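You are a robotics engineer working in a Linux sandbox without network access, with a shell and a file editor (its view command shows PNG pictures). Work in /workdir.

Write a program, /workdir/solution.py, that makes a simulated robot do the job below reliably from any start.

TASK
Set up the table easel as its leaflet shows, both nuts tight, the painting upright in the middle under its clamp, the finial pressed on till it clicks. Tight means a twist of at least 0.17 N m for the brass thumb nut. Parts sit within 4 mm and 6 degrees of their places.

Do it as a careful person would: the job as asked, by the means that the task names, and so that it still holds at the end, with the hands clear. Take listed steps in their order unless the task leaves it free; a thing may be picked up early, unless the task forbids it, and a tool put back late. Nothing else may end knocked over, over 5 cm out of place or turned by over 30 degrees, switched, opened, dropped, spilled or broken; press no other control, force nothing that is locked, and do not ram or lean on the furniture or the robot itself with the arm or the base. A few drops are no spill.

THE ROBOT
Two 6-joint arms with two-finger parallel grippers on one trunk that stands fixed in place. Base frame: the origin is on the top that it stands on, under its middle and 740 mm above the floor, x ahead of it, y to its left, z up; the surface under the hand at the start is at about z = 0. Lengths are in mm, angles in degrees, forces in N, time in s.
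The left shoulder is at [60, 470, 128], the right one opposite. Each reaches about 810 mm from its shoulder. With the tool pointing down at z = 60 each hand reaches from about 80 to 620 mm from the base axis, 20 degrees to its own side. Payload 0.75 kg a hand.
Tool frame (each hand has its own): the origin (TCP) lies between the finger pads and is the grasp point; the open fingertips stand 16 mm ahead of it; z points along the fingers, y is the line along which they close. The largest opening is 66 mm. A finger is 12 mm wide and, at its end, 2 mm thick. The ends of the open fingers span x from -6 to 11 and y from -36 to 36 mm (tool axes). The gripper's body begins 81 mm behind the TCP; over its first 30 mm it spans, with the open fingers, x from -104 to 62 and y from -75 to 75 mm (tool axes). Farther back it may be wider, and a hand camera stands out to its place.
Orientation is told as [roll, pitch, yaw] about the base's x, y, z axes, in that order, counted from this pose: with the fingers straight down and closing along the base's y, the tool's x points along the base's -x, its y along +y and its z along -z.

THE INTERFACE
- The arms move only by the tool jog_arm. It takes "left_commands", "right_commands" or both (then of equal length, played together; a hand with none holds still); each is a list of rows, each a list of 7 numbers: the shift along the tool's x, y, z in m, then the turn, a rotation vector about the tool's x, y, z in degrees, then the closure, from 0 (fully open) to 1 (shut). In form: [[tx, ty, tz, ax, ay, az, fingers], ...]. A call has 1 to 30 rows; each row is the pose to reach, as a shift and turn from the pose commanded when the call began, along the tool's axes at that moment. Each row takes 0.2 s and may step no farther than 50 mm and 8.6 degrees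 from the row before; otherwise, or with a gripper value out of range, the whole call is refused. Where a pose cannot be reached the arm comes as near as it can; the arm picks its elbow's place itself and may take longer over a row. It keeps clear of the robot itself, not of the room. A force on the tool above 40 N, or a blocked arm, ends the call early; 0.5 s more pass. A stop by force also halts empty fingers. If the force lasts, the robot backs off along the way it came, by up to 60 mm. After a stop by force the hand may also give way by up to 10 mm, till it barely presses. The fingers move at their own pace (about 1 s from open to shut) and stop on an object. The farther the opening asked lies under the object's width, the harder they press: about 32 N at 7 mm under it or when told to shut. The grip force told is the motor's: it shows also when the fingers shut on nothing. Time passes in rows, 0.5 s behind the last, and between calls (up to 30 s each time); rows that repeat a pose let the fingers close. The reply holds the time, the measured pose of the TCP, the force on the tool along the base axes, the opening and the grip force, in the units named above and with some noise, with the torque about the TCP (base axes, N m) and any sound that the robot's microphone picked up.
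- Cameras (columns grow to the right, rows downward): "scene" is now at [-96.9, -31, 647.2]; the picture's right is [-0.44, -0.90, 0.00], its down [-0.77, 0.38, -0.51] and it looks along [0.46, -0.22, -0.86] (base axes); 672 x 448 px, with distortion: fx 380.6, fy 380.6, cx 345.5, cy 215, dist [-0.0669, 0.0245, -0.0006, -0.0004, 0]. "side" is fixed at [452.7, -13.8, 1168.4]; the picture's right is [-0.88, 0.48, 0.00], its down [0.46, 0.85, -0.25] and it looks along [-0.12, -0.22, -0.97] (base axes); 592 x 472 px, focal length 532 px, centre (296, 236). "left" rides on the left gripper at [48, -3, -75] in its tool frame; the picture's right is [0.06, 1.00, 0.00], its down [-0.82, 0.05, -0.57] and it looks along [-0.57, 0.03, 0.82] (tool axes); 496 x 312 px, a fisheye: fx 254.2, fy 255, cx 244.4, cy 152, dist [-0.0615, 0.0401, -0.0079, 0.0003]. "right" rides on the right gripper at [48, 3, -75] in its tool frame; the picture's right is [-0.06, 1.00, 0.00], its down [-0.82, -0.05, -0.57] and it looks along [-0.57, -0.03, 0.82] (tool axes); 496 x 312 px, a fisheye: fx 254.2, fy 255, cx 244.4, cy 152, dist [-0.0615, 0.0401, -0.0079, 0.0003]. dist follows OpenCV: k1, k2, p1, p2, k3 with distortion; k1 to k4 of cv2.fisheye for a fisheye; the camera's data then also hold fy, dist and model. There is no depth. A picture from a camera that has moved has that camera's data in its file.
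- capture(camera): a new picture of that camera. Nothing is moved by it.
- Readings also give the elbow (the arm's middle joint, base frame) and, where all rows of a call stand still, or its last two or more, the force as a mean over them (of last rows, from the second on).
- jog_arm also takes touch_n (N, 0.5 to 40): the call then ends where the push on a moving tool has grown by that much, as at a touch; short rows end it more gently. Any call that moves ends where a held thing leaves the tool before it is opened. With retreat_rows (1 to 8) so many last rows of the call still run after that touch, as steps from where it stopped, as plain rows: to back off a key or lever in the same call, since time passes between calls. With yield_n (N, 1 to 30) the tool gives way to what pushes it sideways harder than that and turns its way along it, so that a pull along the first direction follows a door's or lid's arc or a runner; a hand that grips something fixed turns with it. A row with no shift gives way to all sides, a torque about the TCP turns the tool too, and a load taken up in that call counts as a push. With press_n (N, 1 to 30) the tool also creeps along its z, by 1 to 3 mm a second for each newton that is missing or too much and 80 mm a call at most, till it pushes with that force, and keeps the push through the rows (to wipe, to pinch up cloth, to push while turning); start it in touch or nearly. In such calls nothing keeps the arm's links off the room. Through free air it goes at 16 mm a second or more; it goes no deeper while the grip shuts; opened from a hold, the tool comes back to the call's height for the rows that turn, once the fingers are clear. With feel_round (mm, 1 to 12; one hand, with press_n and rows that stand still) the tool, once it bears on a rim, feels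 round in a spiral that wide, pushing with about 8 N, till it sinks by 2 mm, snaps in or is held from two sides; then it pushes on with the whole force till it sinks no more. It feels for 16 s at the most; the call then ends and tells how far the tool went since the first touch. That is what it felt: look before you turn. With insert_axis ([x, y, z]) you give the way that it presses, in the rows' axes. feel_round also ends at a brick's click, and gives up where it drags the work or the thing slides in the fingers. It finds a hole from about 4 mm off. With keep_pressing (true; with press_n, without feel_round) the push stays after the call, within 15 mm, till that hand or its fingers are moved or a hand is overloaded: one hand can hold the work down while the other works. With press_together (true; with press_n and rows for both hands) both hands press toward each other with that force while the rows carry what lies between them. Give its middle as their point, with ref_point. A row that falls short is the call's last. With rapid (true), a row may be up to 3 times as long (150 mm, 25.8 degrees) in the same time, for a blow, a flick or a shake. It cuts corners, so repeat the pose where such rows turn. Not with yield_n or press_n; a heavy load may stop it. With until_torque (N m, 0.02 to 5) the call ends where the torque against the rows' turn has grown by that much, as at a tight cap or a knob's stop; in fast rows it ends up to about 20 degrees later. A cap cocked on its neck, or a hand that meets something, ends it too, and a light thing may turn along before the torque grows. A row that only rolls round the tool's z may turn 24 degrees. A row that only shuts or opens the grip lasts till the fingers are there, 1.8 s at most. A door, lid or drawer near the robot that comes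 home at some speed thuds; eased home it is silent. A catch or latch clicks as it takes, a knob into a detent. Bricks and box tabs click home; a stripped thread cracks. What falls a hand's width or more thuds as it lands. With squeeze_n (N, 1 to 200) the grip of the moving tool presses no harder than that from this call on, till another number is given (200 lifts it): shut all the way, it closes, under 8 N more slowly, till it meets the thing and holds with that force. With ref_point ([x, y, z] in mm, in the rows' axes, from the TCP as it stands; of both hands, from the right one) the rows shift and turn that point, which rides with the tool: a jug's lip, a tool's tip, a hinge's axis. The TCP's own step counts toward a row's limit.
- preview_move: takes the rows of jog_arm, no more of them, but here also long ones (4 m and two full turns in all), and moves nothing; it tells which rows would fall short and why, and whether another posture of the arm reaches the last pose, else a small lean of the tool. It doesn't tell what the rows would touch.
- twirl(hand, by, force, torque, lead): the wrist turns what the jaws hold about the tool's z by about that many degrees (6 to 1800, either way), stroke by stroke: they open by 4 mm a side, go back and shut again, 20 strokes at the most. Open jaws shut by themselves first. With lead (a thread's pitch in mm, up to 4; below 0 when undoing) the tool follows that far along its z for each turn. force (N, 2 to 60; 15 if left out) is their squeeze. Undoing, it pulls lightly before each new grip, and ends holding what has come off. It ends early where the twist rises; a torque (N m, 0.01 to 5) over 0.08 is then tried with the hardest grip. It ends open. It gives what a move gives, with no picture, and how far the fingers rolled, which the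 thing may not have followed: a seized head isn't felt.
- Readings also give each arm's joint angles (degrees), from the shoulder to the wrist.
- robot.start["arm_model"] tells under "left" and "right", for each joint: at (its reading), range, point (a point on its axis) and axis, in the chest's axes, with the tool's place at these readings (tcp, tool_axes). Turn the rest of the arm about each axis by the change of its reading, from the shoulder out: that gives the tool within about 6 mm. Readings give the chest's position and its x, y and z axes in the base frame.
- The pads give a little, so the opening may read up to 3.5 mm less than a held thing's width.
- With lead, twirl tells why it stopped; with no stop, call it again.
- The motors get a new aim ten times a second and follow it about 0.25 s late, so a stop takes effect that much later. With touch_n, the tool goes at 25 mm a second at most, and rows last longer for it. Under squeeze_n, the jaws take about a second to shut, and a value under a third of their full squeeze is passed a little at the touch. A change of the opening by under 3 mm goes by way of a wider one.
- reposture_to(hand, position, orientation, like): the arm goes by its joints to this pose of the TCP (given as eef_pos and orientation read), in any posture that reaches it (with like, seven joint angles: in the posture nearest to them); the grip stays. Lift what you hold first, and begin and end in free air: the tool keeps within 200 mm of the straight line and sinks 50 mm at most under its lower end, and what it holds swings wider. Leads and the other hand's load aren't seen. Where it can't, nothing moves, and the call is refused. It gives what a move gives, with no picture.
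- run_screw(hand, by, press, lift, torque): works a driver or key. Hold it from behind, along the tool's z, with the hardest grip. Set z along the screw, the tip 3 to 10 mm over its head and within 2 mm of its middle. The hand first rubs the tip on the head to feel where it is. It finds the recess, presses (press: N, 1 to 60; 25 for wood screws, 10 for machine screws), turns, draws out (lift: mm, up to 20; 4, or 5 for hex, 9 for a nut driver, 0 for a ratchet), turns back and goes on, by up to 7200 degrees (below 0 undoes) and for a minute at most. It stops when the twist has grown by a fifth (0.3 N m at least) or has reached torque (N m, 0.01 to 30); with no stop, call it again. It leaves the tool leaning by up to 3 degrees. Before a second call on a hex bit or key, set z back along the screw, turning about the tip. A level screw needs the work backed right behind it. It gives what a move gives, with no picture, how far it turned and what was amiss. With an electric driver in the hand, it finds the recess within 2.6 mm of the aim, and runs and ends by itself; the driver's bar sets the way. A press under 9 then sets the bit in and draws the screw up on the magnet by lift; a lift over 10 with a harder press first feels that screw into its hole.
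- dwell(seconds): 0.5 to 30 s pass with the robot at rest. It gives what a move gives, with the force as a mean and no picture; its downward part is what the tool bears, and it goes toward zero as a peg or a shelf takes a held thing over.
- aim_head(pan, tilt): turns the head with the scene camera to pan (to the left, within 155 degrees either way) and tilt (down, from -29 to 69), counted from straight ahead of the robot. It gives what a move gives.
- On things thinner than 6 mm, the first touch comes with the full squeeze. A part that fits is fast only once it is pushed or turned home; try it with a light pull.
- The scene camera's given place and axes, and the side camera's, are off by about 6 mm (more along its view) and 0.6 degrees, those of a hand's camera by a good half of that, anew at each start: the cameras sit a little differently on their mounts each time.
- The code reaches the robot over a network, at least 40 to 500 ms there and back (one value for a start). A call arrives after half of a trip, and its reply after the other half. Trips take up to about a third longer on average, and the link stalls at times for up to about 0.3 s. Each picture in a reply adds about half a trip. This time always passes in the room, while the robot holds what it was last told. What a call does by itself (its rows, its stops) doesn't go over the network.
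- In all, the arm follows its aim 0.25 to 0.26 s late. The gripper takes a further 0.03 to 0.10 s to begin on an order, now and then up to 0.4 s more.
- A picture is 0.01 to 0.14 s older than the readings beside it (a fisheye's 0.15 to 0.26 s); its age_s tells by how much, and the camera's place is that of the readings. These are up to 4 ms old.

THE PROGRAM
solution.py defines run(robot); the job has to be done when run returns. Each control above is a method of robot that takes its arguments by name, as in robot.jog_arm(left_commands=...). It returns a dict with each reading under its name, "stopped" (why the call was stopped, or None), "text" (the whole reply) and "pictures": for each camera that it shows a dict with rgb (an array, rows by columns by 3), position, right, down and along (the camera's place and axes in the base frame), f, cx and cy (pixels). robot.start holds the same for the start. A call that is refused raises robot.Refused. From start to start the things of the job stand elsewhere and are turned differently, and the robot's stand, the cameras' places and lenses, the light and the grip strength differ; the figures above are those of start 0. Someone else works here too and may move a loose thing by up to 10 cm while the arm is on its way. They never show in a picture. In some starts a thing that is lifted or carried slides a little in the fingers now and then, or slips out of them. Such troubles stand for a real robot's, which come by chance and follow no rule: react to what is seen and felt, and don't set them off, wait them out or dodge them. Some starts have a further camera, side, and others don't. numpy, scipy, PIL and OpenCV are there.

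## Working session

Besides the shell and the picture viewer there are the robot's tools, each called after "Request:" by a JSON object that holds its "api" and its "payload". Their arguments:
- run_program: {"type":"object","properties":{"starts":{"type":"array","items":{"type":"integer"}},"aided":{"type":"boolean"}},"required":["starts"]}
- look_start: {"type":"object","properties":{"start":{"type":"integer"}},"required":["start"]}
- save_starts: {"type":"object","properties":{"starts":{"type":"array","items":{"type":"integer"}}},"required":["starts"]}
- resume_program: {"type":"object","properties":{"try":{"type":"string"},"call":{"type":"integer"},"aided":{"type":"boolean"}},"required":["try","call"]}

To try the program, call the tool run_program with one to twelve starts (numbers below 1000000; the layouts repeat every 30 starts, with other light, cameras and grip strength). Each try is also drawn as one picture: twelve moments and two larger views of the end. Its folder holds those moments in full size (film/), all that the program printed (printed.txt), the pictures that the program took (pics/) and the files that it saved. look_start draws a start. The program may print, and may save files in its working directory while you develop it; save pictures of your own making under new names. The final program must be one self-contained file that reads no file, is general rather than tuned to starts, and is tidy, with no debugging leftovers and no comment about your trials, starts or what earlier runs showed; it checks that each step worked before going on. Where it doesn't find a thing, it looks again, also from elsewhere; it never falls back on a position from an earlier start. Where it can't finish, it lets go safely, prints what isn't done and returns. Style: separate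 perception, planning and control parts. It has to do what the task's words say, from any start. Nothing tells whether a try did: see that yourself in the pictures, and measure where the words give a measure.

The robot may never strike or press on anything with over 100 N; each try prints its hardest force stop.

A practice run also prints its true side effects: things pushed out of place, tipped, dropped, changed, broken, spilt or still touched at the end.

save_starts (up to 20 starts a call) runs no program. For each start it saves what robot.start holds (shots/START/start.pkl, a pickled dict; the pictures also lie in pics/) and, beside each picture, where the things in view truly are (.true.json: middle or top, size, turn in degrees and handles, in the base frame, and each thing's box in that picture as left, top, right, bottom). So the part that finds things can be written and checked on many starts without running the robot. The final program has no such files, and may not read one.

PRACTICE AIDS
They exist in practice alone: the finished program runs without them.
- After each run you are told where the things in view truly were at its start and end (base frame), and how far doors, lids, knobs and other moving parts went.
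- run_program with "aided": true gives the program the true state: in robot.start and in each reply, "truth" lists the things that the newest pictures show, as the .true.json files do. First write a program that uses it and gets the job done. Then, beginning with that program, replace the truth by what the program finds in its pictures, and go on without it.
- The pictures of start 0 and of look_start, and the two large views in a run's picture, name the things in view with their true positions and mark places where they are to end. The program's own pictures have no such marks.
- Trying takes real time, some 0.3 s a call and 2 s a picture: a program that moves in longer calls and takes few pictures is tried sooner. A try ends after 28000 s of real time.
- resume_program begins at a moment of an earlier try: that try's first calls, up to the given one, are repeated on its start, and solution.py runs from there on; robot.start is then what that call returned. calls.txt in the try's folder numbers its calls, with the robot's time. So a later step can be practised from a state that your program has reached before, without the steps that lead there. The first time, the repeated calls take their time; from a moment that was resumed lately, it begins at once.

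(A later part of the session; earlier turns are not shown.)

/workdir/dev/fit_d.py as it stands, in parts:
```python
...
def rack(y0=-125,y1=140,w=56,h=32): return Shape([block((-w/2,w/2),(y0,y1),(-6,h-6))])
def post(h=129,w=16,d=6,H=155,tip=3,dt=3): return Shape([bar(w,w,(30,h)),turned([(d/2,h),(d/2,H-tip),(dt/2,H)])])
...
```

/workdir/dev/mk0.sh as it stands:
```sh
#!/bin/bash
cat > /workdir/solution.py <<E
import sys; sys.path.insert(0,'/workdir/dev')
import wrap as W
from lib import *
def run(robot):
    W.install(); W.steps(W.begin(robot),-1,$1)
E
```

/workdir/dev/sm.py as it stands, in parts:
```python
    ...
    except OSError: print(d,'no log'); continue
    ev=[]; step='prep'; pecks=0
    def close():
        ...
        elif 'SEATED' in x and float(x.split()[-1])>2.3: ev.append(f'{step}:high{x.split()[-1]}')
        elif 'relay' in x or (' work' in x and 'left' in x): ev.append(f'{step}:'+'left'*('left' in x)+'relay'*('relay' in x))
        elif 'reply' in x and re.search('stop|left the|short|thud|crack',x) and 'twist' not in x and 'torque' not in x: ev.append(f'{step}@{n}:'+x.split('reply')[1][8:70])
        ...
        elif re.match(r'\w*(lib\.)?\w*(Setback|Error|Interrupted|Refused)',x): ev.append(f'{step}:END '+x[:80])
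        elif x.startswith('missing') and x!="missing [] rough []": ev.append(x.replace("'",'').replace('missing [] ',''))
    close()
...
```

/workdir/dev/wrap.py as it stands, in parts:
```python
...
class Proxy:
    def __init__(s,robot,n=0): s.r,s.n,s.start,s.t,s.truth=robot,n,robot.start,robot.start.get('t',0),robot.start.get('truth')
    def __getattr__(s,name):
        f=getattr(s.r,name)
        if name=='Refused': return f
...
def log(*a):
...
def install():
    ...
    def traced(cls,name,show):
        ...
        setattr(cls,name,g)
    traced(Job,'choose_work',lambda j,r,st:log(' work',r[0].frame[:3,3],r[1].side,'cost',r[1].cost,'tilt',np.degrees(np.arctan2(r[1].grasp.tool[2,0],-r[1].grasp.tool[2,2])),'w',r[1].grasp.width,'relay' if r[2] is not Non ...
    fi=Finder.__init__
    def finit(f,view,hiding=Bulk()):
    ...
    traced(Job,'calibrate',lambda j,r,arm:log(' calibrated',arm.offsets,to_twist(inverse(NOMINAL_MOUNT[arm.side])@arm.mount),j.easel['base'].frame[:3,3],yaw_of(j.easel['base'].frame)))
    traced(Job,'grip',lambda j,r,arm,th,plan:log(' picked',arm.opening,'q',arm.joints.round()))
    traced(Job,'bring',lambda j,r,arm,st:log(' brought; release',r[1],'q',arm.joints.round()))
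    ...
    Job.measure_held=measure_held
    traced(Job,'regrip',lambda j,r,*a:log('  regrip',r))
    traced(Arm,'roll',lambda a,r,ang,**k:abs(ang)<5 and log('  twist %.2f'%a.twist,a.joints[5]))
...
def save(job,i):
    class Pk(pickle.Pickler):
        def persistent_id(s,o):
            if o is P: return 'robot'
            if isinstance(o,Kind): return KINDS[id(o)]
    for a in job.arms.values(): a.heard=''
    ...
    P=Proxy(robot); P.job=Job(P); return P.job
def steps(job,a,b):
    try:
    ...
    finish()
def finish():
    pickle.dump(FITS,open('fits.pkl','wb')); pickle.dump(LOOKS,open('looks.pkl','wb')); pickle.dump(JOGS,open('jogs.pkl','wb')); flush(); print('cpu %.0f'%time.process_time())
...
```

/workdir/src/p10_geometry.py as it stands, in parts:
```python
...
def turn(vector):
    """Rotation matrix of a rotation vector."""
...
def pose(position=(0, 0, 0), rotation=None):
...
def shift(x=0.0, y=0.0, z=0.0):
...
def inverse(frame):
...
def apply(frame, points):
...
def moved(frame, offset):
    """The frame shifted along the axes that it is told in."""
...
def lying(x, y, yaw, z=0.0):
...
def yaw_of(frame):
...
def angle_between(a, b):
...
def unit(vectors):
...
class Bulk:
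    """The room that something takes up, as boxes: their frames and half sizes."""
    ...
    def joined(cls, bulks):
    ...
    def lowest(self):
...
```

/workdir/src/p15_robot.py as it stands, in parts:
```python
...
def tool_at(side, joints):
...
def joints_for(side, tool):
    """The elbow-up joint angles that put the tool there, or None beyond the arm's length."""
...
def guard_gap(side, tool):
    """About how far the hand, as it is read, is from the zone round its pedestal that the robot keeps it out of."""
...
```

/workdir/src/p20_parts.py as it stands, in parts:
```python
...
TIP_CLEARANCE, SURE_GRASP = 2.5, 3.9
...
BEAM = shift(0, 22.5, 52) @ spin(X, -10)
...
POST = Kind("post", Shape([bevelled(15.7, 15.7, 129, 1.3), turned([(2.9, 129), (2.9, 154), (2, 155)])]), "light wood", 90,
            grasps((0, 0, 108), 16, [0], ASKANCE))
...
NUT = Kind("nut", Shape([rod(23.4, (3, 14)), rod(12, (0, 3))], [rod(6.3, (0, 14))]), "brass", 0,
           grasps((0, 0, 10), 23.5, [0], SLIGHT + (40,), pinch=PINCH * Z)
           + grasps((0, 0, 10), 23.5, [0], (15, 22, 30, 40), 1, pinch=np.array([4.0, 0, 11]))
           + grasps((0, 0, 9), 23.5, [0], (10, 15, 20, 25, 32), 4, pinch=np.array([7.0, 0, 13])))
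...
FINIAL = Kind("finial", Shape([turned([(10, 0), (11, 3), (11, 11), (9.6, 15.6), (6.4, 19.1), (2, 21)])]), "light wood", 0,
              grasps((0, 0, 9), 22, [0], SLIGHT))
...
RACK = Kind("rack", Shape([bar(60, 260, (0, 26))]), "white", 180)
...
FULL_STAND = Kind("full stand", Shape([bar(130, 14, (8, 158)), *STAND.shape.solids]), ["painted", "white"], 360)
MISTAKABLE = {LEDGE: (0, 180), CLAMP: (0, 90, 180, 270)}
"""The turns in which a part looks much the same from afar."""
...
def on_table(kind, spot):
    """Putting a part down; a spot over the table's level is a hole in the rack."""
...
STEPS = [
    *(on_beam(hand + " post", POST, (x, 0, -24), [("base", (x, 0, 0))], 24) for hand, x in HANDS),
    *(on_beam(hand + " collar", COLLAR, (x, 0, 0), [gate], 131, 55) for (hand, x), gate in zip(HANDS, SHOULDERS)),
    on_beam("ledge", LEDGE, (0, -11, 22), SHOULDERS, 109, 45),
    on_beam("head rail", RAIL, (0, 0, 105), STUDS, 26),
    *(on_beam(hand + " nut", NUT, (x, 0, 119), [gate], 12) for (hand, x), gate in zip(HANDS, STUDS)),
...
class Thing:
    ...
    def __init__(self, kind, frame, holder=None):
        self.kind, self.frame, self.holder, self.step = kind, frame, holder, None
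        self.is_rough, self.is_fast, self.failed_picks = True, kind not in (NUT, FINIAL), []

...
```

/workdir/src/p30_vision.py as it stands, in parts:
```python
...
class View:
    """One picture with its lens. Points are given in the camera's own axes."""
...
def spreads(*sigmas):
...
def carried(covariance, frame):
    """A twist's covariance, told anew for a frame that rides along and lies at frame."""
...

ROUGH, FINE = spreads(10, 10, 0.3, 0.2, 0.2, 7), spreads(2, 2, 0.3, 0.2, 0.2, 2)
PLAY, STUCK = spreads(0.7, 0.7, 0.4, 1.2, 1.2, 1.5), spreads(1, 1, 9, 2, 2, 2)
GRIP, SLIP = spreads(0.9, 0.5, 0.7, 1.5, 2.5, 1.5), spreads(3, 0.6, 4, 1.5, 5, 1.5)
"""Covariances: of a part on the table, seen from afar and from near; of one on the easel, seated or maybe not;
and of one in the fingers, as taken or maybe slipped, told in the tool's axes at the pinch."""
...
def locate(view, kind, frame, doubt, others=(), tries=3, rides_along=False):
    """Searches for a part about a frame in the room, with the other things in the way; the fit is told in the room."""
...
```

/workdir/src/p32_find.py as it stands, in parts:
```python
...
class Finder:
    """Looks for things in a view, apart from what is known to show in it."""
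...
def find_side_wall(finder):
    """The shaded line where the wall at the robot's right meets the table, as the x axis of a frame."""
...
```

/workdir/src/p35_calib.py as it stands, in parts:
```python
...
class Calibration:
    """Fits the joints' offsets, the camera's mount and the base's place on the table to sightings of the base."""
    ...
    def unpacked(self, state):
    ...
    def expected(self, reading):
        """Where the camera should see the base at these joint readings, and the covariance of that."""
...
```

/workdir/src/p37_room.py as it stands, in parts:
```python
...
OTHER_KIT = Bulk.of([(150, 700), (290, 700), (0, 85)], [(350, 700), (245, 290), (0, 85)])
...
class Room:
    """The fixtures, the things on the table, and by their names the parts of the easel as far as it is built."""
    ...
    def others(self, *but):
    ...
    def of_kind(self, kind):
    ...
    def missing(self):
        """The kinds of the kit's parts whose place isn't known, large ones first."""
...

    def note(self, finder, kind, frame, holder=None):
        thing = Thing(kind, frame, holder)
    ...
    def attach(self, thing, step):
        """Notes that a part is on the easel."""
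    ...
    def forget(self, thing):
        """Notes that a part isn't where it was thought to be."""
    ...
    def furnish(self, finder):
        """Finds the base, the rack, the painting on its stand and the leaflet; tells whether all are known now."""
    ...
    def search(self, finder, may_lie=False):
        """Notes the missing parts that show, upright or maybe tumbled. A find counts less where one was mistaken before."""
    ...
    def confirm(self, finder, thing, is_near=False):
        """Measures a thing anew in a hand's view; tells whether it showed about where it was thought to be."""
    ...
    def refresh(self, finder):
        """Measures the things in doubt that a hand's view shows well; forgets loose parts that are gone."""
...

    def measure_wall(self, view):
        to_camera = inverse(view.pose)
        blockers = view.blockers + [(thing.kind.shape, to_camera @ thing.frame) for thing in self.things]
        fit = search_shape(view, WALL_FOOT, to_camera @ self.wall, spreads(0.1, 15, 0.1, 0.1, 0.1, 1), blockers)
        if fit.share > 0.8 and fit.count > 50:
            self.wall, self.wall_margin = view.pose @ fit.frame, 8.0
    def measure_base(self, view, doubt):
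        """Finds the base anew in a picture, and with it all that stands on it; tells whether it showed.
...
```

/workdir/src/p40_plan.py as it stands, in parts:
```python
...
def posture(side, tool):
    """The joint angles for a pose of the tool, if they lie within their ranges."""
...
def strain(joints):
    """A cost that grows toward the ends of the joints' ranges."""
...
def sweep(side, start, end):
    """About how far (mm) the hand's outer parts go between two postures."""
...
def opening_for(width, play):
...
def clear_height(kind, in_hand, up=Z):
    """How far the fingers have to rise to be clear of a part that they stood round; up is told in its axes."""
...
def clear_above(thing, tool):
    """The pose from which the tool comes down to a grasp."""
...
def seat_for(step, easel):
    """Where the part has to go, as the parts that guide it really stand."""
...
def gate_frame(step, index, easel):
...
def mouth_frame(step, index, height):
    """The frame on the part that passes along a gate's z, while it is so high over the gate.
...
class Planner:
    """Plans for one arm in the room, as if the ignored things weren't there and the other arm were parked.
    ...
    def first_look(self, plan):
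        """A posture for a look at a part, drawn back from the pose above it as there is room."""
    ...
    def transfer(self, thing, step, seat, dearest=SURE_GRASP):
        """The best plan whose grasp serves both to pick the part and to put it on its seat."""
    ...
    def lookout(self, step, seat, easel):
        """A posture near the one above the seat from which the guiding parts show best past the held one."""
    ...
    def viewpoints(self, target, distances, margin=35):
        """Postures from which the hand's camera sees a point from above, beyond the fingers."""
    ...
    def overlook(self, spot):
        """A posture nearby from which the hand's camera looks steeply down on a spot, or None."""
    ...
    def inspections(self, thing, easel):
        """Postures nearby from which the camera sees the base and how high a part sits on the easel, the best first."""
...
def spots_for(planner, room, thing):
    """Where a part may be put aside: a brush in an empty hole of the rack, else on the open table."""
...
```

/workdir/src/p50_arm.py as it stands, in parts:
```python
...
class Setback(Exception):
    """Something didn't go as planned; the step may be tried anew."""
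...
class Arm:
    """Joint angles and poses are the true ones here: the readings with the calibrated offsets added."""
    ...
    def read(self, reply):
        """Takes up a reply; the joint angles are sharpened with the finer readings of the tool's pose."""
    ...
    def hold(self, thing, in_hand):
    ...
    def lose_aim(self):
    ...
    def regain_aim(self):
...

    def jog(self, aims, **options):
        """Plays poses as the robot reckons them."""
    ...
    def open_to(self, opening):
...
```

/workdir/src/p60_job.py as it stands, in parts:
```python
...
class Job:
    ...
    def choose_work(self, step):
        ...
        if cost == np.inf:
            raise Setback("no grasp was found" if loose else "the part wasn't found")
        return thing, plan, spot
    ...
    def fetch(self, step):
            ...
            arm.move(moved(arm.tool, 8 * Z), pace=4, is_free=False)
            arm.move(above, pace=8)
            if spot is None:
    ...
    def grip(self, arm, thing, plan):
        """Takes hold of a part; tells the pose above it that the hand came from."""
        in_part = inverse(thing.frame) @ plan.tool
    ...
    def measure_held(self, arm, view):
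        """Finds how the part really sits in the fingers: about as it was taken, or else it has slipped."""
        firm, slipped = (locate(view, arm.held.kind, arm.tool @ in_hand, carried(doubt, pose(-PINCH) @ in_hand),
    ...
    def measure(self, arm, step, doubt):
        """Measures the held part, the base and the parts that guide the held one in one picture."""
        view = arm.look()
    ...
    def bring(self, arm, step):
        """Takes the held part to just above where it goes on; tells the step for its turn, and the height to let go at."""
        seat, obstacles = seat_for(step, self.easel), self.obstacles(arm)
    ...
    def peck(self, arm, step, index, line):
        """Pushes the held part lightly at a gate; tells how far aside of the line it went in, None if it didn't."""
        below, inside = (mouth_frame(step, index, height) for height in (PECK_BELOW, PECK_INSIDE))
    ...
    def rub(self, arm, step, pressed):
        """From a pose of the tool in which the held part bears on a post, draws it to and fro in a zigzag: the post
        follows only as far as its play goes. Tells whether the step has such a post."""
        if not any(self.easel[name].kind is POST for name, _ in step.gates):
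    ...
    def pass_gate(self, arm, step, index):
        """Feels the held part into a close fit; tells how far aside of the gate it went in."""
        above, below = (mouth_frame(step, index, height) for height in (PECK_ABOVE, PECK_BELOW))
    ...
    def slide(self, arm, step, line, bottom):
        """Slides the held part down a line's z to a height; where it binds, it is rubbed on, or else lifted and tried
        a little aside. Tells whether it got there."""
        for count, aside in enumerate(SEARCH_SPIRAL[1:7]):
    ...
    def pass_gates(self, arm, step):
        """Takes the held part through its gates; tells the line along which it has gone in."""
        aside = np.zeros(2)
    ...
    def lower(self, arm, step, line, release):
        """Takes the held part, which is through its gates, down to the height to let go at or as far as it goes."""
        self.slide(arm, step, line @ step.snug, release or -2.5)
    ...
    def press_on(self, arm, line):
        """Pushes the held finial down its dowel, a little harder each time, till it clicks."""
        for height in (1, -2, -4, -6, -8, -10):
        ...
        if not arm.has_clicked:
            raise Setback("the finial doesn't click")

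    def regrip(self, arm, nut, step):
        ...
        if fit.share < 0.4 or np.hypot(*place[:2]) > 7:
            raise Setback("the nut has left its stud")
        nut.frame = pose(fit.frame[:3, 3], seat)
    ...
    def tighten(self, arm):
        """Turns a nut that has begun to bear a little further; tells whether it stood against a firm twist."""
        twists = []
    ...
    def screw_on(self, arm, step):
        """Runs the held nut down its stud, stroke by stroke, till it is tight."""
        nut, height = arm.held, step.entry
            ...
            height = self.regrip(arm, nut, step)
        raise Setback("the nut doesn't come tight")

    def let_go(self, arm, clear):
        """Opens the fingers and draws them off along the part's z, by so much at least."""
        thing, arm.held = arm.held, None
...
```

```bash
cd /workdir && git -C /workdir status >/dev/null 2>&1; rm src/p60_job.py; cat > src/p55_scout.py <<'EOF'
# ----------------------------------------------------------------------------
# Control: moving through free air, and looking
# ----------------------------------------------------------------------------
LOOK_SPOTS = [np.array([x, y, 0.0]) for y in (-470, -330, -100, 80) for x in (330, 450, 200)]


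class Scout:
    """Leads the two arms about the room, and keeps the knowledge of the room up to date."""

    def __init__(self, robot):
        self.robot = robot
        self.arms = {side: Arm(robot, side) for side in SIDES}
        self.arm = self.arms["right"]
        self.room, self.head_error = Room(), np.zeros(3)
        self.easel = self.room.easel

    def go(self, arm, joints, slack=0.0):
        if joints is None:
            raise Setback("a pose is out of reach")
        arm.regain_aim()
        route = Planner(arm, self.room, slack=slack).route(joints)
        if route is None:
            raise Setback("no free way was found")
        arm.travel(route)
        if np.abs(arm.joints - joints).max() > 2.5:
            arm.lose_aim()
            raise Setback("the arm fell short")

    def park(self, arm):
        if np.abs(arm.joints - PARKED).max() > 3:
            self.go(arm, PARKED)

    def use(self, side):
        """Makes an arm ready for work, with the other one out of its way."""
        arm = self.arms[side]
        self.park(next(other for other in self.arms.values() if other is not arm))
        self.arm = arm
        if not arm.is_calibrated:
            self.calibrate(arm)
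        return arm

    def raise_arms(self):
        """Takes the arms up from where they start, before anything is known of the room."""
        for arm in self.arms.values():
            arm.regain_aim()
            rises = (arm.joints + (0, -shoulder, -elbow, 0, shoulder + elbow, 0)
                     for shoulder, elbow in np.linspace((0, 0), (30, 20), 16))
            raised = min(rises, key=lambda joints: abs(tool_at(arm.side, joints)[2, 3] - 310))
            arm.travel([arm.joints, np.clip(raised, *JOINT_RANGES.T), PARKED])

    def survey(self):
        """Finds the kit: first from the head, then more closely with a hand's camera."""
        for finder in self.head_views():
            if self.room.furnish(finder):
                self.room.wall = find_side_wall(finder)
                self.room.search(finder)
                return self.look_round([step.kind for step in STEPS])
        raise Setback("the base, the rack, the painting or the leaflet wasn't found")

    def head_views(self):
        """Pictures of the table from the head, in one turn of it after the other, with the arms out of the way."""
        for arm in self.arms.values():
            self.park(arm)
        for pan, tilt in ((-28, 58), (-12, 62), (-42, 54)):
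            self.robot.aim_head(pan=pan, tilt=tilt)
            view = View(self.robot.capture(camera="scene")["pictures"]["scene"])
            view.pose = moved(view.pose, self.head_error)
            finder = Finder(view, Bulk.joined([OTHER_KIT, *(arm.bulk for arm in self.arms.values())]))
            finder.add(*self.room.things)
            yield finder

    def calibrate(self, arm):
        """Looks at the base from the postures in which the arm is least sure of its camera."""
        base, is_first = self.easel["base"], not any(other.is_calibrated for other in self.arms.values())
        calibration = Calibration(arm.side, base.frame, (12, 12, 2) if is_first else (0.7, 0.7, 0.15))
        postures = Planner(arm, self.room, slack=15).viewpoints(apply(base.frame, 20 * Z), (270, 330))

        def worth(joints):
            doubt = np.linalg.slogdet(calibration.expected(joints - arm.offsets)[1])[1]
            return doubt - sweep(arm.side, arm.joints, joints) / 250 - strain(joints)

        arm.set_opening(FULL_OPENING)
        for _ in range(min(14, len(postures))):
            self.go(arm, postures.pop(int(np.argmax([worth(joints) for joints in postures]))), slack=12)
            if calibration.add(arm.look(), arm.reading, self.room.others(base)):
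                arm.offsets, arm.mount, frame = calibration.unpacked(calibration.state)
                if is_first:
                    self.head_error += self.room.shift_all(frame[:3, 3] - base.frame[:3, 3])
                    base.frame, base.is_rough = frame, False
            if len(calibration.sightings) >= 6 and calibration.fingers:
                arm.is_calibrated = True
                return
        raise Setback("the base wasn't seen well enough to calibrate the %s arm" % arm.side)

    def look_down(self, arm, spot, may_lie=False):
        """Looks at a spot from above, measures what is in doubt there and notes missing parts."""
        if not arm.held:
            arm.set_opening(FULL_OPENING)
        joints = Planner(arm, self.room).overlook(spot)
        if joints is not None:
            self.go(arm, joints)
            finder = Finder(arm.look(), OTHER_KIT)
            self.room.measure_wall(finder.view)
            self.room.refresh(finder)
            finder.add(*self.room.things)
            self.room.search(finder, may_lie)

    def look_round(self, kinds, may_lie=False):
        """Looks down on all that is in doubt, and further while parts of some kinds are missing."""
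        arm, spots = self.use("right"), list(LOOK_SPOTS)
        while spots:
            rough = [thing.frame[:3, 3] for thing in self.room.things if thing.is_rough and thing.holder is None]
            worths = [sum(np.exp(-np.linalg.norm(place - spot) ** 3 / 150 ** 3) for place in rough) for spot in spots]
            if max(worths) < 0.6 and not set(kinds) & set(self.room.missing()):
                return
            self.look_down(arm, spots.pop(int(np.argmax(worths))), may_lie)

    def look_for(self, kind, place):
        """Looks anew at what stands round a place; while a part of the kind is missing, also from elsewhere."""
        self.room.doubt(place, 100)
        for aside in ((0, 0), (70, 70), (-70, -70), (70, -70), (-70, 70)):
            self.look_down(self.arm, np.r_[place[:2] + aside, 0], may_lie=True)
            if kind not in self.room.missing():
                return
        for finder in self.head_views():
            self.room.search(finder, may_lie=True)
            if kind not in self.room.missing():
                break
        self.look_round([kind], may_lie=True)

    def sight(self, arm, thing, is_near=False):
        """Measures a part before it is gripped. One that has a holder is given up only when it is missed again."""
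        if not self.room.confirm(Finder(arm.look()), thing, is_near):
            if thing.holder is None or thing.is_missed:
                self.room.forget(thing)
            thing.is_missed = thing.is_rough = True
            raise Setback("the %s isn't where it was seen" % thing.kind.name)
        thing.is_missed = False

    def inspect(self, arm, thing):
        """Looks at a part on the easel from aside; tells how high over its seat it is."""
        arm.set_opening(FULL_OPENING)
        thing.frame = seat_for(thing.step, self.easel)
        for joints in Planner(arm, self.room).inspections(thing, self.easel)[:4]:
            self.go(arm, joints)
            view = arm.look()
            shows_base = self.room.measure_base(view, NUDGED)
            seat = seat_for(thing.step, self.easel)
            fit = locate(view, thing.kind, seat, STUCK, self.room.others(thing), 6, rides_along=shows_base)
            if fit.share > 0.5 and fit.count > 20:
                thing.frame = fit.frame
                return apply(inverse(seat), fit.frame[:3, 3])[2]
        self.room.forget(thing)
        raise Setback("the %s isn't seen on the easel" % thing.step.name)
EOF
cat > src/p60_fitter.py <<'EOF'
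# ----------------------------------------------------------------------------
# Control: picking parts up and fitting them
# ----------------------------------------------------------------------------
SEARCH_SPIRAL = [0.42 * np.sqrt(max(count - 1, 0)) * np.array([np.cos(2.4 * count), np.sin(2.4 * count)]) for count in range(24)]
RUB, STROKE = 5.0, (-160, 135)
TIGHT, TIGHT_ENOUGH = 0.22, 0.28
"""Twists (N m) as they are read: the least that a nut has to stand, and the one at which the turning ends."""


class Fitter(Scout):
    """Handles the parts with the arm in use."""

    def fetch(self, step):
        """Gets a part for the step into a hand; on the way, it or another one may have to be put aside."""
        sighted = None
        for _ in range(12):
            plan = choose_work(self.arms, self.room, step)
            if plan is NO_PLAN:
                raise Setback("no grasp was found")
            arm, self.place = self.use(plan.side), plan.thing.frame[:3, 3]
            if sighted != (arm, plan.thing):
                arm.set_opening(plan.opening)
                self.go(arm, Planner(arm, self.room, plan.thing).first_look(plan))
                self.sight(arm, plan.thing)
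                sighted = arm, plan.thing
                continue
            above = self.grip(arm, plan)
            arm.move(moved(arm.tool, 8 * Z), pace=4, is_free=False)
            arm.move(moved(above, (20 if plan.thing.frame[2, 3] < 16 + 6 and False else 0) * Z), pace=8)
            if plan.spot is None:
                return
            self.set_down(arm, plan.spot)
            sighted = None
        raise Setback("no grasp was found")

    def grip(self, arm, plan):
        """Takes hold of a part; tells the pose above it that the hand came from."""
        thing, in_part = plan.thing, inverse(plan.thing.frame) @ plan.tool
        thing.failed_picks.append(plan.tool)
        arm.set_opening(plan.opening)
        self.go(arm, posture(arm.side, clear_above(thing, plan.tool)))
        self.sight(arm, thing, is_near=True)
        tool = thing.frame @ in_part
        above = clear_above(thing, tool)
        if not arm.may_reach(above, tool):
            arm.shun(tool)
            raise Setback("the robot keeps its hand off the %s" % thing.kind.name)
        arm.move(above, moved(tool, 5 * unit(above[:3, 3] - tool[:3, 3])), pace=9)
        if np.linalg.norm(arm.miss(tool)[:3]) < 10:
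            arm.settle(tool, tolerance=0.9, pace=4)
        if np.linalg.norm(arm.miss(tool)[:3]) > 4:
            arm.shun(tool)
            arm.move(above, is_free=False)
            raise Setback("the fingers didn't get down to the %s" % thing.kind.name)
        in_hand, arm.width = inverse(arm.tool) @ thing.frame, plan.grasp.width
        arm.open_to(0)
        if not arm.has_hold:
            arm.open_to(plan.opening)
            arm.move(above)
            raise Setback("the fingers didn't close on the %s" % thing.kind.name)
        thing.failed_picks.clear()
        thing.holder = thing.step and thing.holder
        arm.hold(thing, shift(y=-apply(in_hand @ in_part, PINCH)[1]) @ in_hand)
        return above

    def let_go(self, arm, clear=HOVER):
        """Opens the fingers and draws them off along the part's z, by so much at least."""
        thing, arm.held = arm.held, None
        start, up = arm.tool, thing.frame[:3, 2]
        arm.set_opening(opening_for(arm.width, RELEASE_PLAY))
        arm.follow([arm.joints] * 3, is_free=False)
        arm.move(moved(start, up * max(clear, clear_height(thing.kind, arm.in_hand))), pace=9)

    def set_down(self, arm, spot):
        """Stands the held part on the table, or in a hole of the rack."""
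        thing, step = arm.held, on_table(arm.held.kind, spot)
        like, _ = self.seating(arm, step, spot)
        self.go(arm, posture(arm.side, spot @ shift(z=step.entry + HOVER) @ like @ inverse(arm.in_hand)))
        with contextlib.suppress(Setback):
            self.measure_held(arm, arm.look())
        arm.settle(spot @ shift(z=step.entry + 8) @ like, arm.in_hand, tolerance=0.8)
        if not self.slide(arm, step, spot @ like, -1.5):
            raise Setback("the %s doesn't come down on the table" % thing.kind.name)
        self.let_go(arm)
        thing.frame = lying(*thing.frame[:2, 3], yaw_of(thing.frame), spot[2, 3])
        thing.holder = self.room.of_kind(RACK)[0] if step.entry else None

    def measure_held(self, arm, view):
        """Finds how the part really sits in the fingers: about as it was taken, or else it has slipped."""
        firm, slipped = (locate(view, arm.held.kind, arm.tool @ in_hand, carried(doubt, pose(-PINCH) @ in_hand),
                                [thing for thing in self.easel.values() if thing is not arm.held], tries, rides_along=True)
                         for in_hand, doubt, tries in ((arm.as_taken, GRIP, 2), (arm.in_hand, SLIP, 6)))
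        has_slipped = slipped.evidence > firm.evidence + 0.2 * slipped.count + 3
        fit = slipped if has_slipped else firm
        if fit.share < 0.45:
            raise Setback("the %s wasn't seen in the fingers" % arm.held.kind.name)
        arm.held.frame, arm.in_hand = fit.frame, inverse(arm.tool) @ fit.frame
        if has_slipped:
            arm.as_taken = arm.in_hand

    def measure(self, arm, step, doubt):
        """Measures the held part, the base and the parts that guide the held one in one picture."""
        view = arm.look()
        self.measure_held(arm, view)
        shows_base = self.room.measure_base(view, STEADY) or self.easel["base"].is_rough and self.room.measure_base(view, NUDGED)
        if self.easel["base"].is_rough:
            raise Setback("the easel isn't where it was seen")
        for guide in (self.easel[name] for name, _ in step.gates if name != "base"):
            fit = locate(view, guide.kind, guide.frame, doubt, self.room.others(guide), rides_along=shows_base)
            if fit.share > 0.6 and fit.count > 12:
                guide.frame = fit.frame

    def seating(self, arm, step, seat, is_near=False):
        for slack in (0, -3):
            choice = Planner(arm, self.room, slack=slack).seating(step, seat, arm.in_hand, arm.width, arm.tool if is_near else None)
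            if choice.label is not None:
                return choice.label
        raise Setback("the %s can't be seated as it is held" % step.name)

    def bring(self, arm, step):
        """Takes the held part to just above where it goes on; tells the step for its turn, and the height to let go at."""
        seat = seat_for(step, self.easel)
        like, release = self.seating(arm, step, seat)
        self.go(arm, Planner(arm, self.room).lookout(step, seat @ like, self.easel))
        self.measure(arm, step, PLAY)
        seat = seat_for(step, self.easel)
        like, release = self.seating(arm, step, seat, is_near=True)
        arm.move(*(seat @ shift(z=height) @ like @ inverse(arm.in_hand) for height in (step.entry + HOVER, step.entry + 7)), pace=10)
        return step._replace(place=step.place @ like), release

    def peck(self, arm, step, index, line):
        """Pushes the held part lightly at a gate; tells how far aside of the line it went in, None if it didn't."""
        below, inside = (mouth_frame(step, index, height) for height in (PECK_BELOW, PECK_INSIDE))
        if arm.push(line, PECK_BELOW, below)[2] > -1.8:
            return None
        arm.push(line, PECK_INSIDE, inside)
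        self.measure_held(arm, arm.look())
        miss = arm.miss(line, arm.in_hand @ inside)
        return miss[:2] if miss[2] < -3.5 else None

    def rub(self, arm, step, pressed):
        """From a pose of the tool in which the held part bears on a post, draws it to and fro in a zigzag: the post
        follows only as far as its play goes. Tells whether the step has such a post."""
        if not any(self.easel[name].kind is POST for name, _ in step.gates):
            return False
        base = self.easel["base"].frame
        upright = step.place[0, 3] - (inverse(base) @ pressed @ arm.in_hand)[0, 3]
        ways = np.interp(np.arange(1, 19), (0, 5, 14, 18), (0, upright + RUB, upright - RUB, 0))
        arm.move(*(moved(pressed, base[:3, :3] @ BEAM[:3, :3] @ (way, (-1) ** (count // 2), 0)) for count, way in enumerate(ways)),
                 pressed, pace=5, is_free=False)
        return True

    def pass_gate(self, arm, step, index):
        """Feels the held part into a close fit; tells how far aside of the gate it went in."""
        above, below = (mouth_frame(step, index, height) for height in (PECK_ABOVE, PECK_BELOW))
        for aside in SEARCH_SPIRAL:
            line = gate_frame(step, index, self.easel) @ shift(*aside)
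            arm.settle(line @ shift(z=PECK_ABOVE), arm.in_hand @ above, tolerance=0.6, pace=5)
            miss = self.peck(arm, step, index, line)
            if miss is None and self.rub(arm, step, line @ shift(z=PECK_BELOW) @ inverse(arm.in_hand @ below)):
                miss = self.peck(arm, step, index, line)
            if miss is not None:
                return aside + miss / 2
            arm.push(line, PECK_ABOVE + 1, above, pace=4)
            self.measure(arm, step, PLAY / 9)
        raise Setback("the %s doesn't go in" % step.name)

    def slide(self, arm, step, line, bottom):
        """Slides the held part down a line's z to a height; where it binds, it is rubbed on, or else lifted and tried
        a little aside. Tells whether it got there."""
        for count, aside in enumerate(SEARCH_SPIRAL[1:7]):
            if count:
                arm.push(line, arm.miss(line, arm.in_hand)[2] + 3)
                self.measure_held(arm, arm.look())
            height = aim = arm.miss(line, arm.in_hand)[2]
            while height < aim + 3.5 and aim > bottom:
                aim = max(min(height, aim) - 9, bottom)
                height = arm.push(line @ shift(*aside), aim, pace=3)[2]
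                if height > max(aim + 3.5, bottom + 4.5):
                    aim = height - 4.5
                    if self.rub(arm, step, line @ shift(*aside, aim) @ inverse(arm.in_hand)):
                        height = arm.miss(line, arm.in_hand)[2]
            if height < bottom + 4.5:
                return True
        return False

    def pass_gates(self, arm, step):
        """Takes the held part through its gates; tells the line along which it has gone in."""
        aside = np.zeros(2)
        for index, (_, point) in enumerate(step.gates):
            seat, height = seat_for(step, self.easel), apply(inverse(step.place), point)[2]
            if arm.miss(seat, arm.in_hand)[2] > height + 15 and not self.slide(arm, step, seat @ shift(*aside), height + 8):
                raise Setback("the %s binds on its way down" % step.name)
            aside = self.pass_gate(arm, step, index) / len(step.gates)
        return seat_for(step, self.easel) @ shift(*aside)

    def lower(self, arm, step, line, release):
        """Takes the held part, which is through its gates, down to the height to let go at or as far as it goes."""
        self.slide(arm, step, line @ step.snug, release or -2.5)
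        self.measure_held(arm, arm.look())
        miss = arm.miss(line, arm.in_hand)
        deepest_gate = min(apply(inverse(step.place), point)[2] for _, point in step.gates)
        if np.hypot(*miss[:2]) > 9 or miss[2] > deepest_gate - 2.5 or np.hypot(*miss[3:5]) > 8:
            raise Setback("the %s has slid in the fingers instead of going in" % step.name)

    def press_on(self, arm, line):
        """Pushes the held finial down its dowel, a little harder each time, till it clicks."""
        for height in (1, -2, -4, -6, -8, -10):
            if not arm.has_clicked:
                arm.push(line, height)
        if not arm.has_clicked:
            raise Setback("the finial doesn't click")

    def regrip(self, arm, nut):
        """Lets go of a nut on its stud, winds the wrist back and takes the nut anew."""
        arm.held = None
        arm.open_to(opening_for(arm.width, RELEASE_PLAY))
        arm.roll(STROKE[0] - arm.joints[5])
        fit = locate(arm.look(), NUT, nut.frame, spreads(1.5, 1.5, 1.5, 1, 1, 0.1), self.room.others(nut))
        seat = seat_for(nut.step, self.easel)
        if fit.share < 0.4 or np.hypot(*apply(inverse(seat), fit.frame[:3, 3])[:2]) > 7:
            raise Setback("the nut has left its stud")
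        nut.frame = pose(fit.frame[:3, 3], seat)
        upright = turn(np.degrees(np.cross(arm.tool[:3, 2], -seat[:3, 2]))) @ arm.tool[:3, :3]
        arm.settle(pose(apply(nut.frame, 21 * Z), upright), tolerance=0.6, pace=4)
        arm.open_to(0)
        arm.hold(nut, inverse(arm.tool) @ nut.frame)

    def tighten(self, arm):
        """Turns a nut that has begun to bear a little further; tells whether it stood against a firm twist."""
        twists = []
        while len(twists) < 10 and sum(twist > TIGHT_ENOUGH for twist in twists) < 2:
            arm.roll(3)
            twists.append(arm.twist)
        arm.roll(-2)
        return sorted(twists)[-2] > TIGHT

    def screw_on(self, arm):
        """Runs the held nut down its stud, stroke by stroke, till it is tight."""
        nut = arm.held
        for _ in range(20):
            try:
                arm.roll(STROKE[1] - arm.joints[5], until_torque=0.15)
            except Interrupted:
                if arm.has_hold and self.tighten(arm):
                    return
            self.regrip(arm, nut)
        raise Setback("the nut doesn't come tight")

    def fasten(self, arm, line):
        """Presses the finial on, or screws a nut tight if the wrist can turn it about its own axis."""
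        thing = arm.held
        if thing.kind is FINIAL:
            self.press_on(arm, line)
            thing.is_fast = True
        elif thing.kind is NUT and np.hypot(*apply(arm.in_hand, 10 * Z)[:2]) < 2 and angle_between(arm.in_hand[:3, 2], -Z) < 6:
            self.screw_on(arm)
            thing.is_fast = True

    def put_on(self, arm, step):
        """Fits the held part to the easel, and lets go of it."""
        thing, arm.heard = arm.held, ""
        step, release = self.bring(arm, step)
        line = self.pass_gates(arm, step)
        if step.kind not in FASTENERS:
            self.lower(arm, step, line, release)
        self.room.attach(thing, step)
        self.fasten(arm, line)
        self.let_go(arm, step.entry + HOVER - release)

    def reseat(self, arm, thing):
        """Takes a part on the easel anew, and brings it the rest of its way."""
        step, seat = thing.step, seat_for(thing.step, self.easel)
        plan = Planner(arm, self.room, thing, play=RELEASE_PLAY).transfer(thing, step, seat, 0 if thing.kind is NUT else SURE_GRASP)
        if plan is NO_PLAN:
            raise Setback("no grasp was found")
        self.grip(arm, plan)
        like, release = self.seating(arm, step, seat, is_near=True)
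        if step.kind not in FASTENERS:
            self.slide(arm, step, seat @ like @ step.snug, release or -2.5)
        self.fasten(arm, seat @ like)
        self.let_go(arm)
EOF
cat > src/p70_job.py <<'EOF'
# ----------------------------------------------------------------------------
# Control: the job, step by step, and what is done after a setback
# ----------------------------------------------------------------------------
ATTEMPTS, SEATED = 8, 2.8


class Job(Fitter):
    def __init__(self, robot):
        super().__init__(robot)
        self.done, self.place, self.retried = [], np.zeros(3), None

    def persist(self, action, remedy=None):
        """Carries out an action, after each setback anew with a remedy before it; tells whether it succeeded."""
        for attempt in range(ATTEMPTS):
            try:
                if attempt and remedy:
                    remedy()
                action()
                return True
            except (Setback, self.robot.Refused, ArithmeticError, ValueError) as setback:
                self.report(setback)
        return False

    def report(self, setback):
        print("Setback: %s" % setback)

    def mount(self, step):
        """Puts a step's part on the easel, unless it is there, and sees that it sits as it should."""
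        if step.name not in self.easel:
            if not self.arm.held:
                self.fetch(step)
            self.put_on(self.arm, step)
        thing = self.easel[step.name]
        self.place = thing.frame[:3, 3]
        for _ in range(3):
            if self.inspect(self.arm, thing) < SEATED and thing.is_fast:
                thing.frame = seat_for(thing.step, self.easel)
                self.done.append(step.name)
                return
            self.reseat(self.arm, thing)
        raise Setback("the %s doesn't come down to its seat" % step.name)

    def check_hold(self, step):
        """Lets go of a part that is on the easel, and notes where one was lost that has left the fingers."""
        arm, thing = self.arm, self.arm.held
        arm.open_to(0)
        if thing.step:
            self.let_go(arm)
        elif not arm.has_hold:
            arm.held, self.place = None, thing.frame[:3, 3]
            off_seat = apply(inverse(seat_for(step, self.easel)), self.place)
            if thing.kind is step.kind and np.hypot(*off_seat[:2]) < 10 and off_seat[2] < step.entry + 10:
                self.room.attach(thing, step)
            else:
                self.room.things.remove(thing)

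    def withdraw(self, step):
        """Draws the hand up into free air; at the easel, the way that the step's part goes in."""
        arm = self.arm
        is_at_easel = arm.load.at(arm.tool).gap(Bulk.joined(thing.bulk for thing in self.easel.values())) < 8
        up = seat_for(step, self.easel)[:3, 2] if is_at_easel else Z
        for _ in range(14):
            load = arm.load.at(arm.tool)
            if min(load.gap(Planner(arm, self.room).obstacles), load.lowest()) > 8:
                return
            arm.move(moved(arm.tool, 14 * up), pace=4, is_free=False)

    def put_aside(self):
        """Sets the held part down wherever that is easiest."""
        arm, planner = self.arm, Planner(self.arm, self.room)
        spots = spots_for(planner, self.room, arm.held)
        self.set_down(arm, min(spots, key=lambda spot: planner.seating(on_table(arm.held.kind, spot), spot, arm.in_hand, arm.width).cost))

    def recover(self, step):
        """Gets to a known state after a setback. A part that is still held gets one more try before it is taken anew."""
        arm, base = self.arm, self.easel["base"]
        if arm.held:
            self.check_hold(step)
        self.withdraw(step)
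        if base.is_rough:
            self.look_down(arm, base.frame[:3, 3])
        if arm.held and arm.held.kind is step.kind and arm.held is not self.retried:
            self.retried = arm.held
        elif arm.held:
            self.retried = None
            self.put_aside()
        elif step.name not in self.easel:
            self.look_for(step.kind, self.place)

    def build(self):
        """Goes through the leaflet's steps, as long as each part gets onto the easel."""
        self.raise_arms()
        if self.persist(self.survey):
            for step in STEPS:
                self.persist(functools.partial(self.mount, step), functools.partial(self.recover, step))
                if step.name not in self.easel:
                    self.persist(functools.partial(self.give_up, step))
                    return

    def give_up(self, step):
        """Leaves the hand in use empty and in free air."""
        if self.arm.held:
            self.check_hold(step)
        self.withdraw(step)
        if self.arm.held:
            self.put_aside()

    def clear_hands(self):
        for arm in self.arms.values():
            self.park(arm)


def run(robot):
    job = Job(robot)
    job.build()
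    job.persist(job.clear_hands)
    undone = [step.name for step in STEPS if step.name not in job.done]
    print("Not done: " + ", ".join(undone) if undone else "The easel is set up.")
EOF
python3 - <<'EOF'
def sub(p,*pairs):
    s=open(p).read()
    for a,b in pairs:
        assert a in s,(p,a); s=s.replace(a,b)
    open(p,'w').write(s)
sub('/workdir/src/p60_fitter.py',("arm.move(moved(above, (20 if plan.thing.frame[2, 3] < 16 + 6 and False else 0) * Z), pace=8)","arm.move(above, pace=8)"),
 ('''    """Handles the parts with the arm in use."""
''','''    """Handles the parts with the arm in use; place is where the part in question was last."""

    def __init__(self, robot):
        super().__init__(robot)
        self.place = np.zeros(3)
'''))
sub('/workdir/src/p70_job.py',("self.done, self.place, self.retried = [], np.zeros(3), None","self.done, self.retried = [], None"))
sub('/workdir/src/p20_parts.py',("self.is_rough, self.is_fast, self.failed_picks = True, kind not in (NUT, FINIAL), []","self.is_rough, self.is_missed, self.is_fast, self.failed_picks = True, False, kind not in FASTENERS, []"),
 ("MISTAKABLE = ","FASTENERS = NUT, FINIAL\nMISTAKABLE = "))
sub('/workdir/src/p30_vision.py',("ROUGH, FINE = spreads(10, 10, 0.3, 0.2, 0.2, 7), spreads(2, 2, 0.3, 0.2, 0.2, 2)\n","ROUGH, NUDGED, STEADY = spreads(10, 10, 0.3, 0.2, 0.2, 7), spreads(6, 6, 0.1, 0.05, 0.05, 4), spreads(1, 1, 0.1, 0.05, 0.05, 0.4)\n"),
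 ("of a part on the table, seen from afar and from near; of one on the easel","of the base, seen from afar, maybe pushed, or left alone; of a part on the easel"))
sub('/workdir/src/p37_room.py',('''    def note(self''','''    def shift_all(self, offset):
        """Corrects all that was seen from the head by the same offset, and tells it."""
        self.wall = moved(self.wall, offset)
        for thing in self.things:
            thing.frame = moved(thing.frame, offset)
        return offset

    def note(self'''),
('''    def measure_wall(self, view):
''','''    def measure_wall(self, view):
        """Measures the side wall's foot more closely, if that hasn't been done and the view shows it."""
        if self.wall_margin < 10:
            return
'''))
sub('/workdir/src/p50_arm.py',('''    def jog(self''','''    def shun(self, tool):
        """Takes up that the robot didn't let the tool go to a pose, maybe for being too near the pedestal."""
        gap = guard_gap(self.side, tool_at(self.side, joints_for(self.side, tool) - self.offsets))
        if gap < self.guard_error + 15:
            self.guard_error = min(gap - 1, self.guard_error + 5)

    def jog(self'''))
EOF
python3 - <<'EOF'
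s=open('/workdir/dev/wrap.py').read()
a=s.index("    traced(Job,'choose_work'"); b=s.index("    fi=Finder.__init__")
s=s[:a]+'''    cw=L.choose_work
    def choose_work(arms,room,st):
        r=cw(arms,room,st)
        if r.thing: log(' work',r.thing.kind.name,r.thing.frame[:3,3].round(),r.side,'cost',r.cost,'tilt',round(np.degrees(np.arctan2(r.grasp.tool[2,0],-r.grasp.tool[2,2]))),'w',r.grasp.width,'open',r.opening,'relay %s'%r.spot[:3,3].round() if r.spot is not None else '')
        return r
    L.choose_work=choose_work
    def report(j,e):
        log('SETBACK',e)
        if not isinstance(e,Setback): log(traceback.format_exc()[-700:])
    Job.report=report
    m0_=Job.mount
    def mount(j,st):
        i=[s.name for s in STEPS].index(st.name)
        if getattr(P,'step',None)!=i: P.step=i; save(j,i); log('STEP',i,st.name)
        m0_(j,st)
    Job.mount=mount
    traced(Scout,'survey',lambda j,r:log('missing',[k.name for k in j.room.missing()],'rough',[t.kind.name for t in j.room.things if t.is_rough and not t.holder],'wall',j.room.wall[1,3].round(),j.room.wall_margin))
'''+s[b:]
s=s.replace("lambda j,r,arm,th,plan:log(' picked'","lambda j,r,arm,plan:log(' picked'").replace("lambda j,r,*a:log('  regrip',r))","lambda j,r,arm,nut:log('  regrip',apply(inverse(seat_for(nut.step,j.easel)),nut.frame[:3,3])))")
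s=s.replace("return 'robot'\n            if isinstance(o,Kind): return KINDS[id(o)]","return 'robot'\n            if isinstance(o,Kind): return KINDS[id(o)]")
s=s.replace("s.t,s.truth=robot,n,robot.start,","s.t,s.truth=robot,n,robot.start,").replace("    def __getattr__(s,name):\n","    step=None\n    def __getattr__(s,name):\n")
a=s.index("def steps(job,a,b):"); b=s.index("def finish():")
s=s[:a]+'''def steps(job,a,b,only=None):
    try:
        if a<0: job.raise_arms(); job.persist(job.survey); a=0
        for i in only or range(a,b):
            st=STEPS[i]; job.persist(functools.partial(job.mount,st),functools.partial(job.recover,st))
            if st.name not in job.easel: job.persist(functools.partial(job.give_up,st)); break
        else: save(job,b)
        if b==15: job.persist(job.clear_hands)
        log('DONE',len(job.done))
    except Exception: log(traceback.format_exc()[-900:])
    finish()
'''+s[b:]
open('/workdir/dev/wrap.py','w').write(s)
s=open('/workdir/dev/sm.py').read()
s=s.replace("""elif 'relay' in x or (' work' in x and 'left' in x): ev.append(f'{step}:'+'left'*('left' in x)+'relay'*('relay' in x))""",
"""elif ' work' in x: work=x
        elif ' picked' in x and ('relay' in work or 'left' in work): ev.append(f'{step}:'+'L'*('left' in work)+('R-'+work.split()[1])*('relay' in work)); work=''
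        elif x.startswith('DONE'): ev.append(f'{x} {t}s')""")
s=s.replace("""elif x.startswith('missing') and x!="missing [] rough []": ev.append(x.replace("'",'').replace('missing [] ',''))""","""elif x.startswith('missing') and not(x.startswith("missing [] rough []") and x.endswith(' 8.0')): ev.append(x.replace("'",'').replace('missing [] ','').replace('rough [] ',''))""")
s=s.replace("ev=[]; step='prep'","ev=[]; work=''; step='prep'")
open('/workdir/dev/sm.py','w').write(s)
EOF
python3 -m pyflakes --version 2>/dev/null; cat src/p*.py > /tmp/all.py; python3 -c "
import sys; sys.path.insert(0,'dev'); import wrap; wrap.install(); print('ok')"; dev/mk0.sh 15; cat solution.py
```

```text
ok
import sys; sys.path.insert(0,'/workdir/dev')
import wrap as W
from lib import *
def run(robot):
    W.install(); W.steps(W.begin(robot),-1,15)
```

```bash
cd /workdir && dev/mk0.sh 1
```

```text
(no output)
```

Request:
{"api": "run_program", "payload": {"starts": [121]}}

```text
start 121: the program ran to its end; ended at 108 s after 56 calls; force stops 0; side effects: none; picture: runs/042_start121/film.png
truly, at the start (base frame, mm): easel base middle [242.0, -230.0, 28.0], turned -90.0 degrees; easel post middle [336.0, -410.0, 84.0], turned -84.0 degrees; square collar middle [392.0, -129.0, 11.0], turned -105.0 degrees; easel post middle [390.0, -405.0, 84.0], turned -84.0 degrees; square collar middle [375.0, -31.0, 11.0], turned -89.0 degrees; canvas ledge middle [181.0, 13.0, 8.0], turned -99.0 degrees; head rail middle [308.0, 8.0, 7.0], turned -89.0 degrees; easel mast middle [445.0, -399.0, 106.0], turned -84.0 degrees; tulip painting middle [454.0, -27.0, 83.0], turned -107.0 degrees; canvas clamp middle [376.0, 73.0, 10.0], turned -113.0 degrees; water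 dipper middle [398.0, -504.0, 19.0], turned -84.0 degrees; short round brush middle [241.0, -420.0, 70.0], turned -84.0 degrees; short round brush middle [286.0, -415.0, 70.0], turned -84.0 degrees; brass thumb nut middle [294.0, -526.0, 7.0], turned -27.0 degrees; brass thumb nut middle [175.0, -471.0, 7.0], turned 9.0 degrees; wooden finial middle [348.0, -482.0, 11.0], turned 0.0 degrees
truly, at the end (base frame, mm): easel base middle [242.0, -230.0, 28.0], turned -90.0 degrees; easel post middle [274.0, -180.0, 105.0], turned 0.0 degrees; square collar middle [392.0, -129.0, 11.0], turned -105.0 degrees; easel post middle [391.0, -404.0, 84.0], turned -84.0 degrees; square collar middle [375.0, -31.0, 11.0], turned -89.0 degrees; canvas ledge middle [181.0, 13.0, 8.0], turned -99.0 degrees; head rail middle [308.0, 8.0, 7.0], turned -89.0 degrees; easel mast middle [445.0, -399.0, 106.0], turned -84.0 degrees; tulip painting middle [454.0, -27.0, 83.0], turned -107.0 degrees; canvas clamp middle [376.0, 73.0, 10.0], turned -113.0 degrees; water dipper middle [398.0, -504.0, 19.0], turned -84.0 degrees; short round brush middle [241.0, -419.0, 70.0], turned -84.0 degrees; short round brush middle [286.0, -415.0, 70.0], turned -84.0 degrees; brass thumb nut middle [294.0, -526.0, 7.0], turned -27.0 degrees; brass thumb nut middle [175.0, -471.0, 7.0], turned 9.0 degrees; wooden finial middle [348.0, -482.0, 11.0], turned 0.0 degrees
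cpu 30
```

```bash
cd /workdir && python3 dev/sm.py 042; tail -12 runs/042*/log.txt | cut -c1-200
```

```text
121 rough [leaflet, finial] wall -637.0 8.0; DONE 1 108s
[47 96s]      push -6.5 -> [-0.3 -0.2 -6.1] F [-0. -1. -1.]
[48 96s]    fit post 0.79/95 [-0.1  0.7 -0.2  0.3 -0.3  0.1]
[48 96s]    fit post 0.82/97 [ 0.6  0.3  0.2  0.2 -0.3  0.3]
[50 100s]      push 0.03 -> [ 0.1 -0.3 -0. ] F [ 1. -0. -1.]
[51 100s]      push -2.5 -> [ 0.2  0.  -0.5] F [-1.  1.  5.]
[52 100s]    fit post 0.89/96 [-0.5  0.6 -0.4  0.3 -0.1 -0.2]
[52 100s]    fit post 0.87/98 [-0.7 -0.  -0.9 -0.   0.4 -0.4]
[56 108s]    fit base 0.89/364 [-0.1  0.2 -0.1 -0.  -0.1  0.1]
[56 108s]    fit post 0.80/125 [-0.2  0.2  1.7  0.1 -1.1  0. ]
[56 108s]  SEATED 1.71
[56 108s] == checkpoint 1
[56 108s] DONE 1
```

```bash
cd /workdir && dev/mk0.sh 15; cp -r src /tmp/src_043
```

```text
(no output)
```

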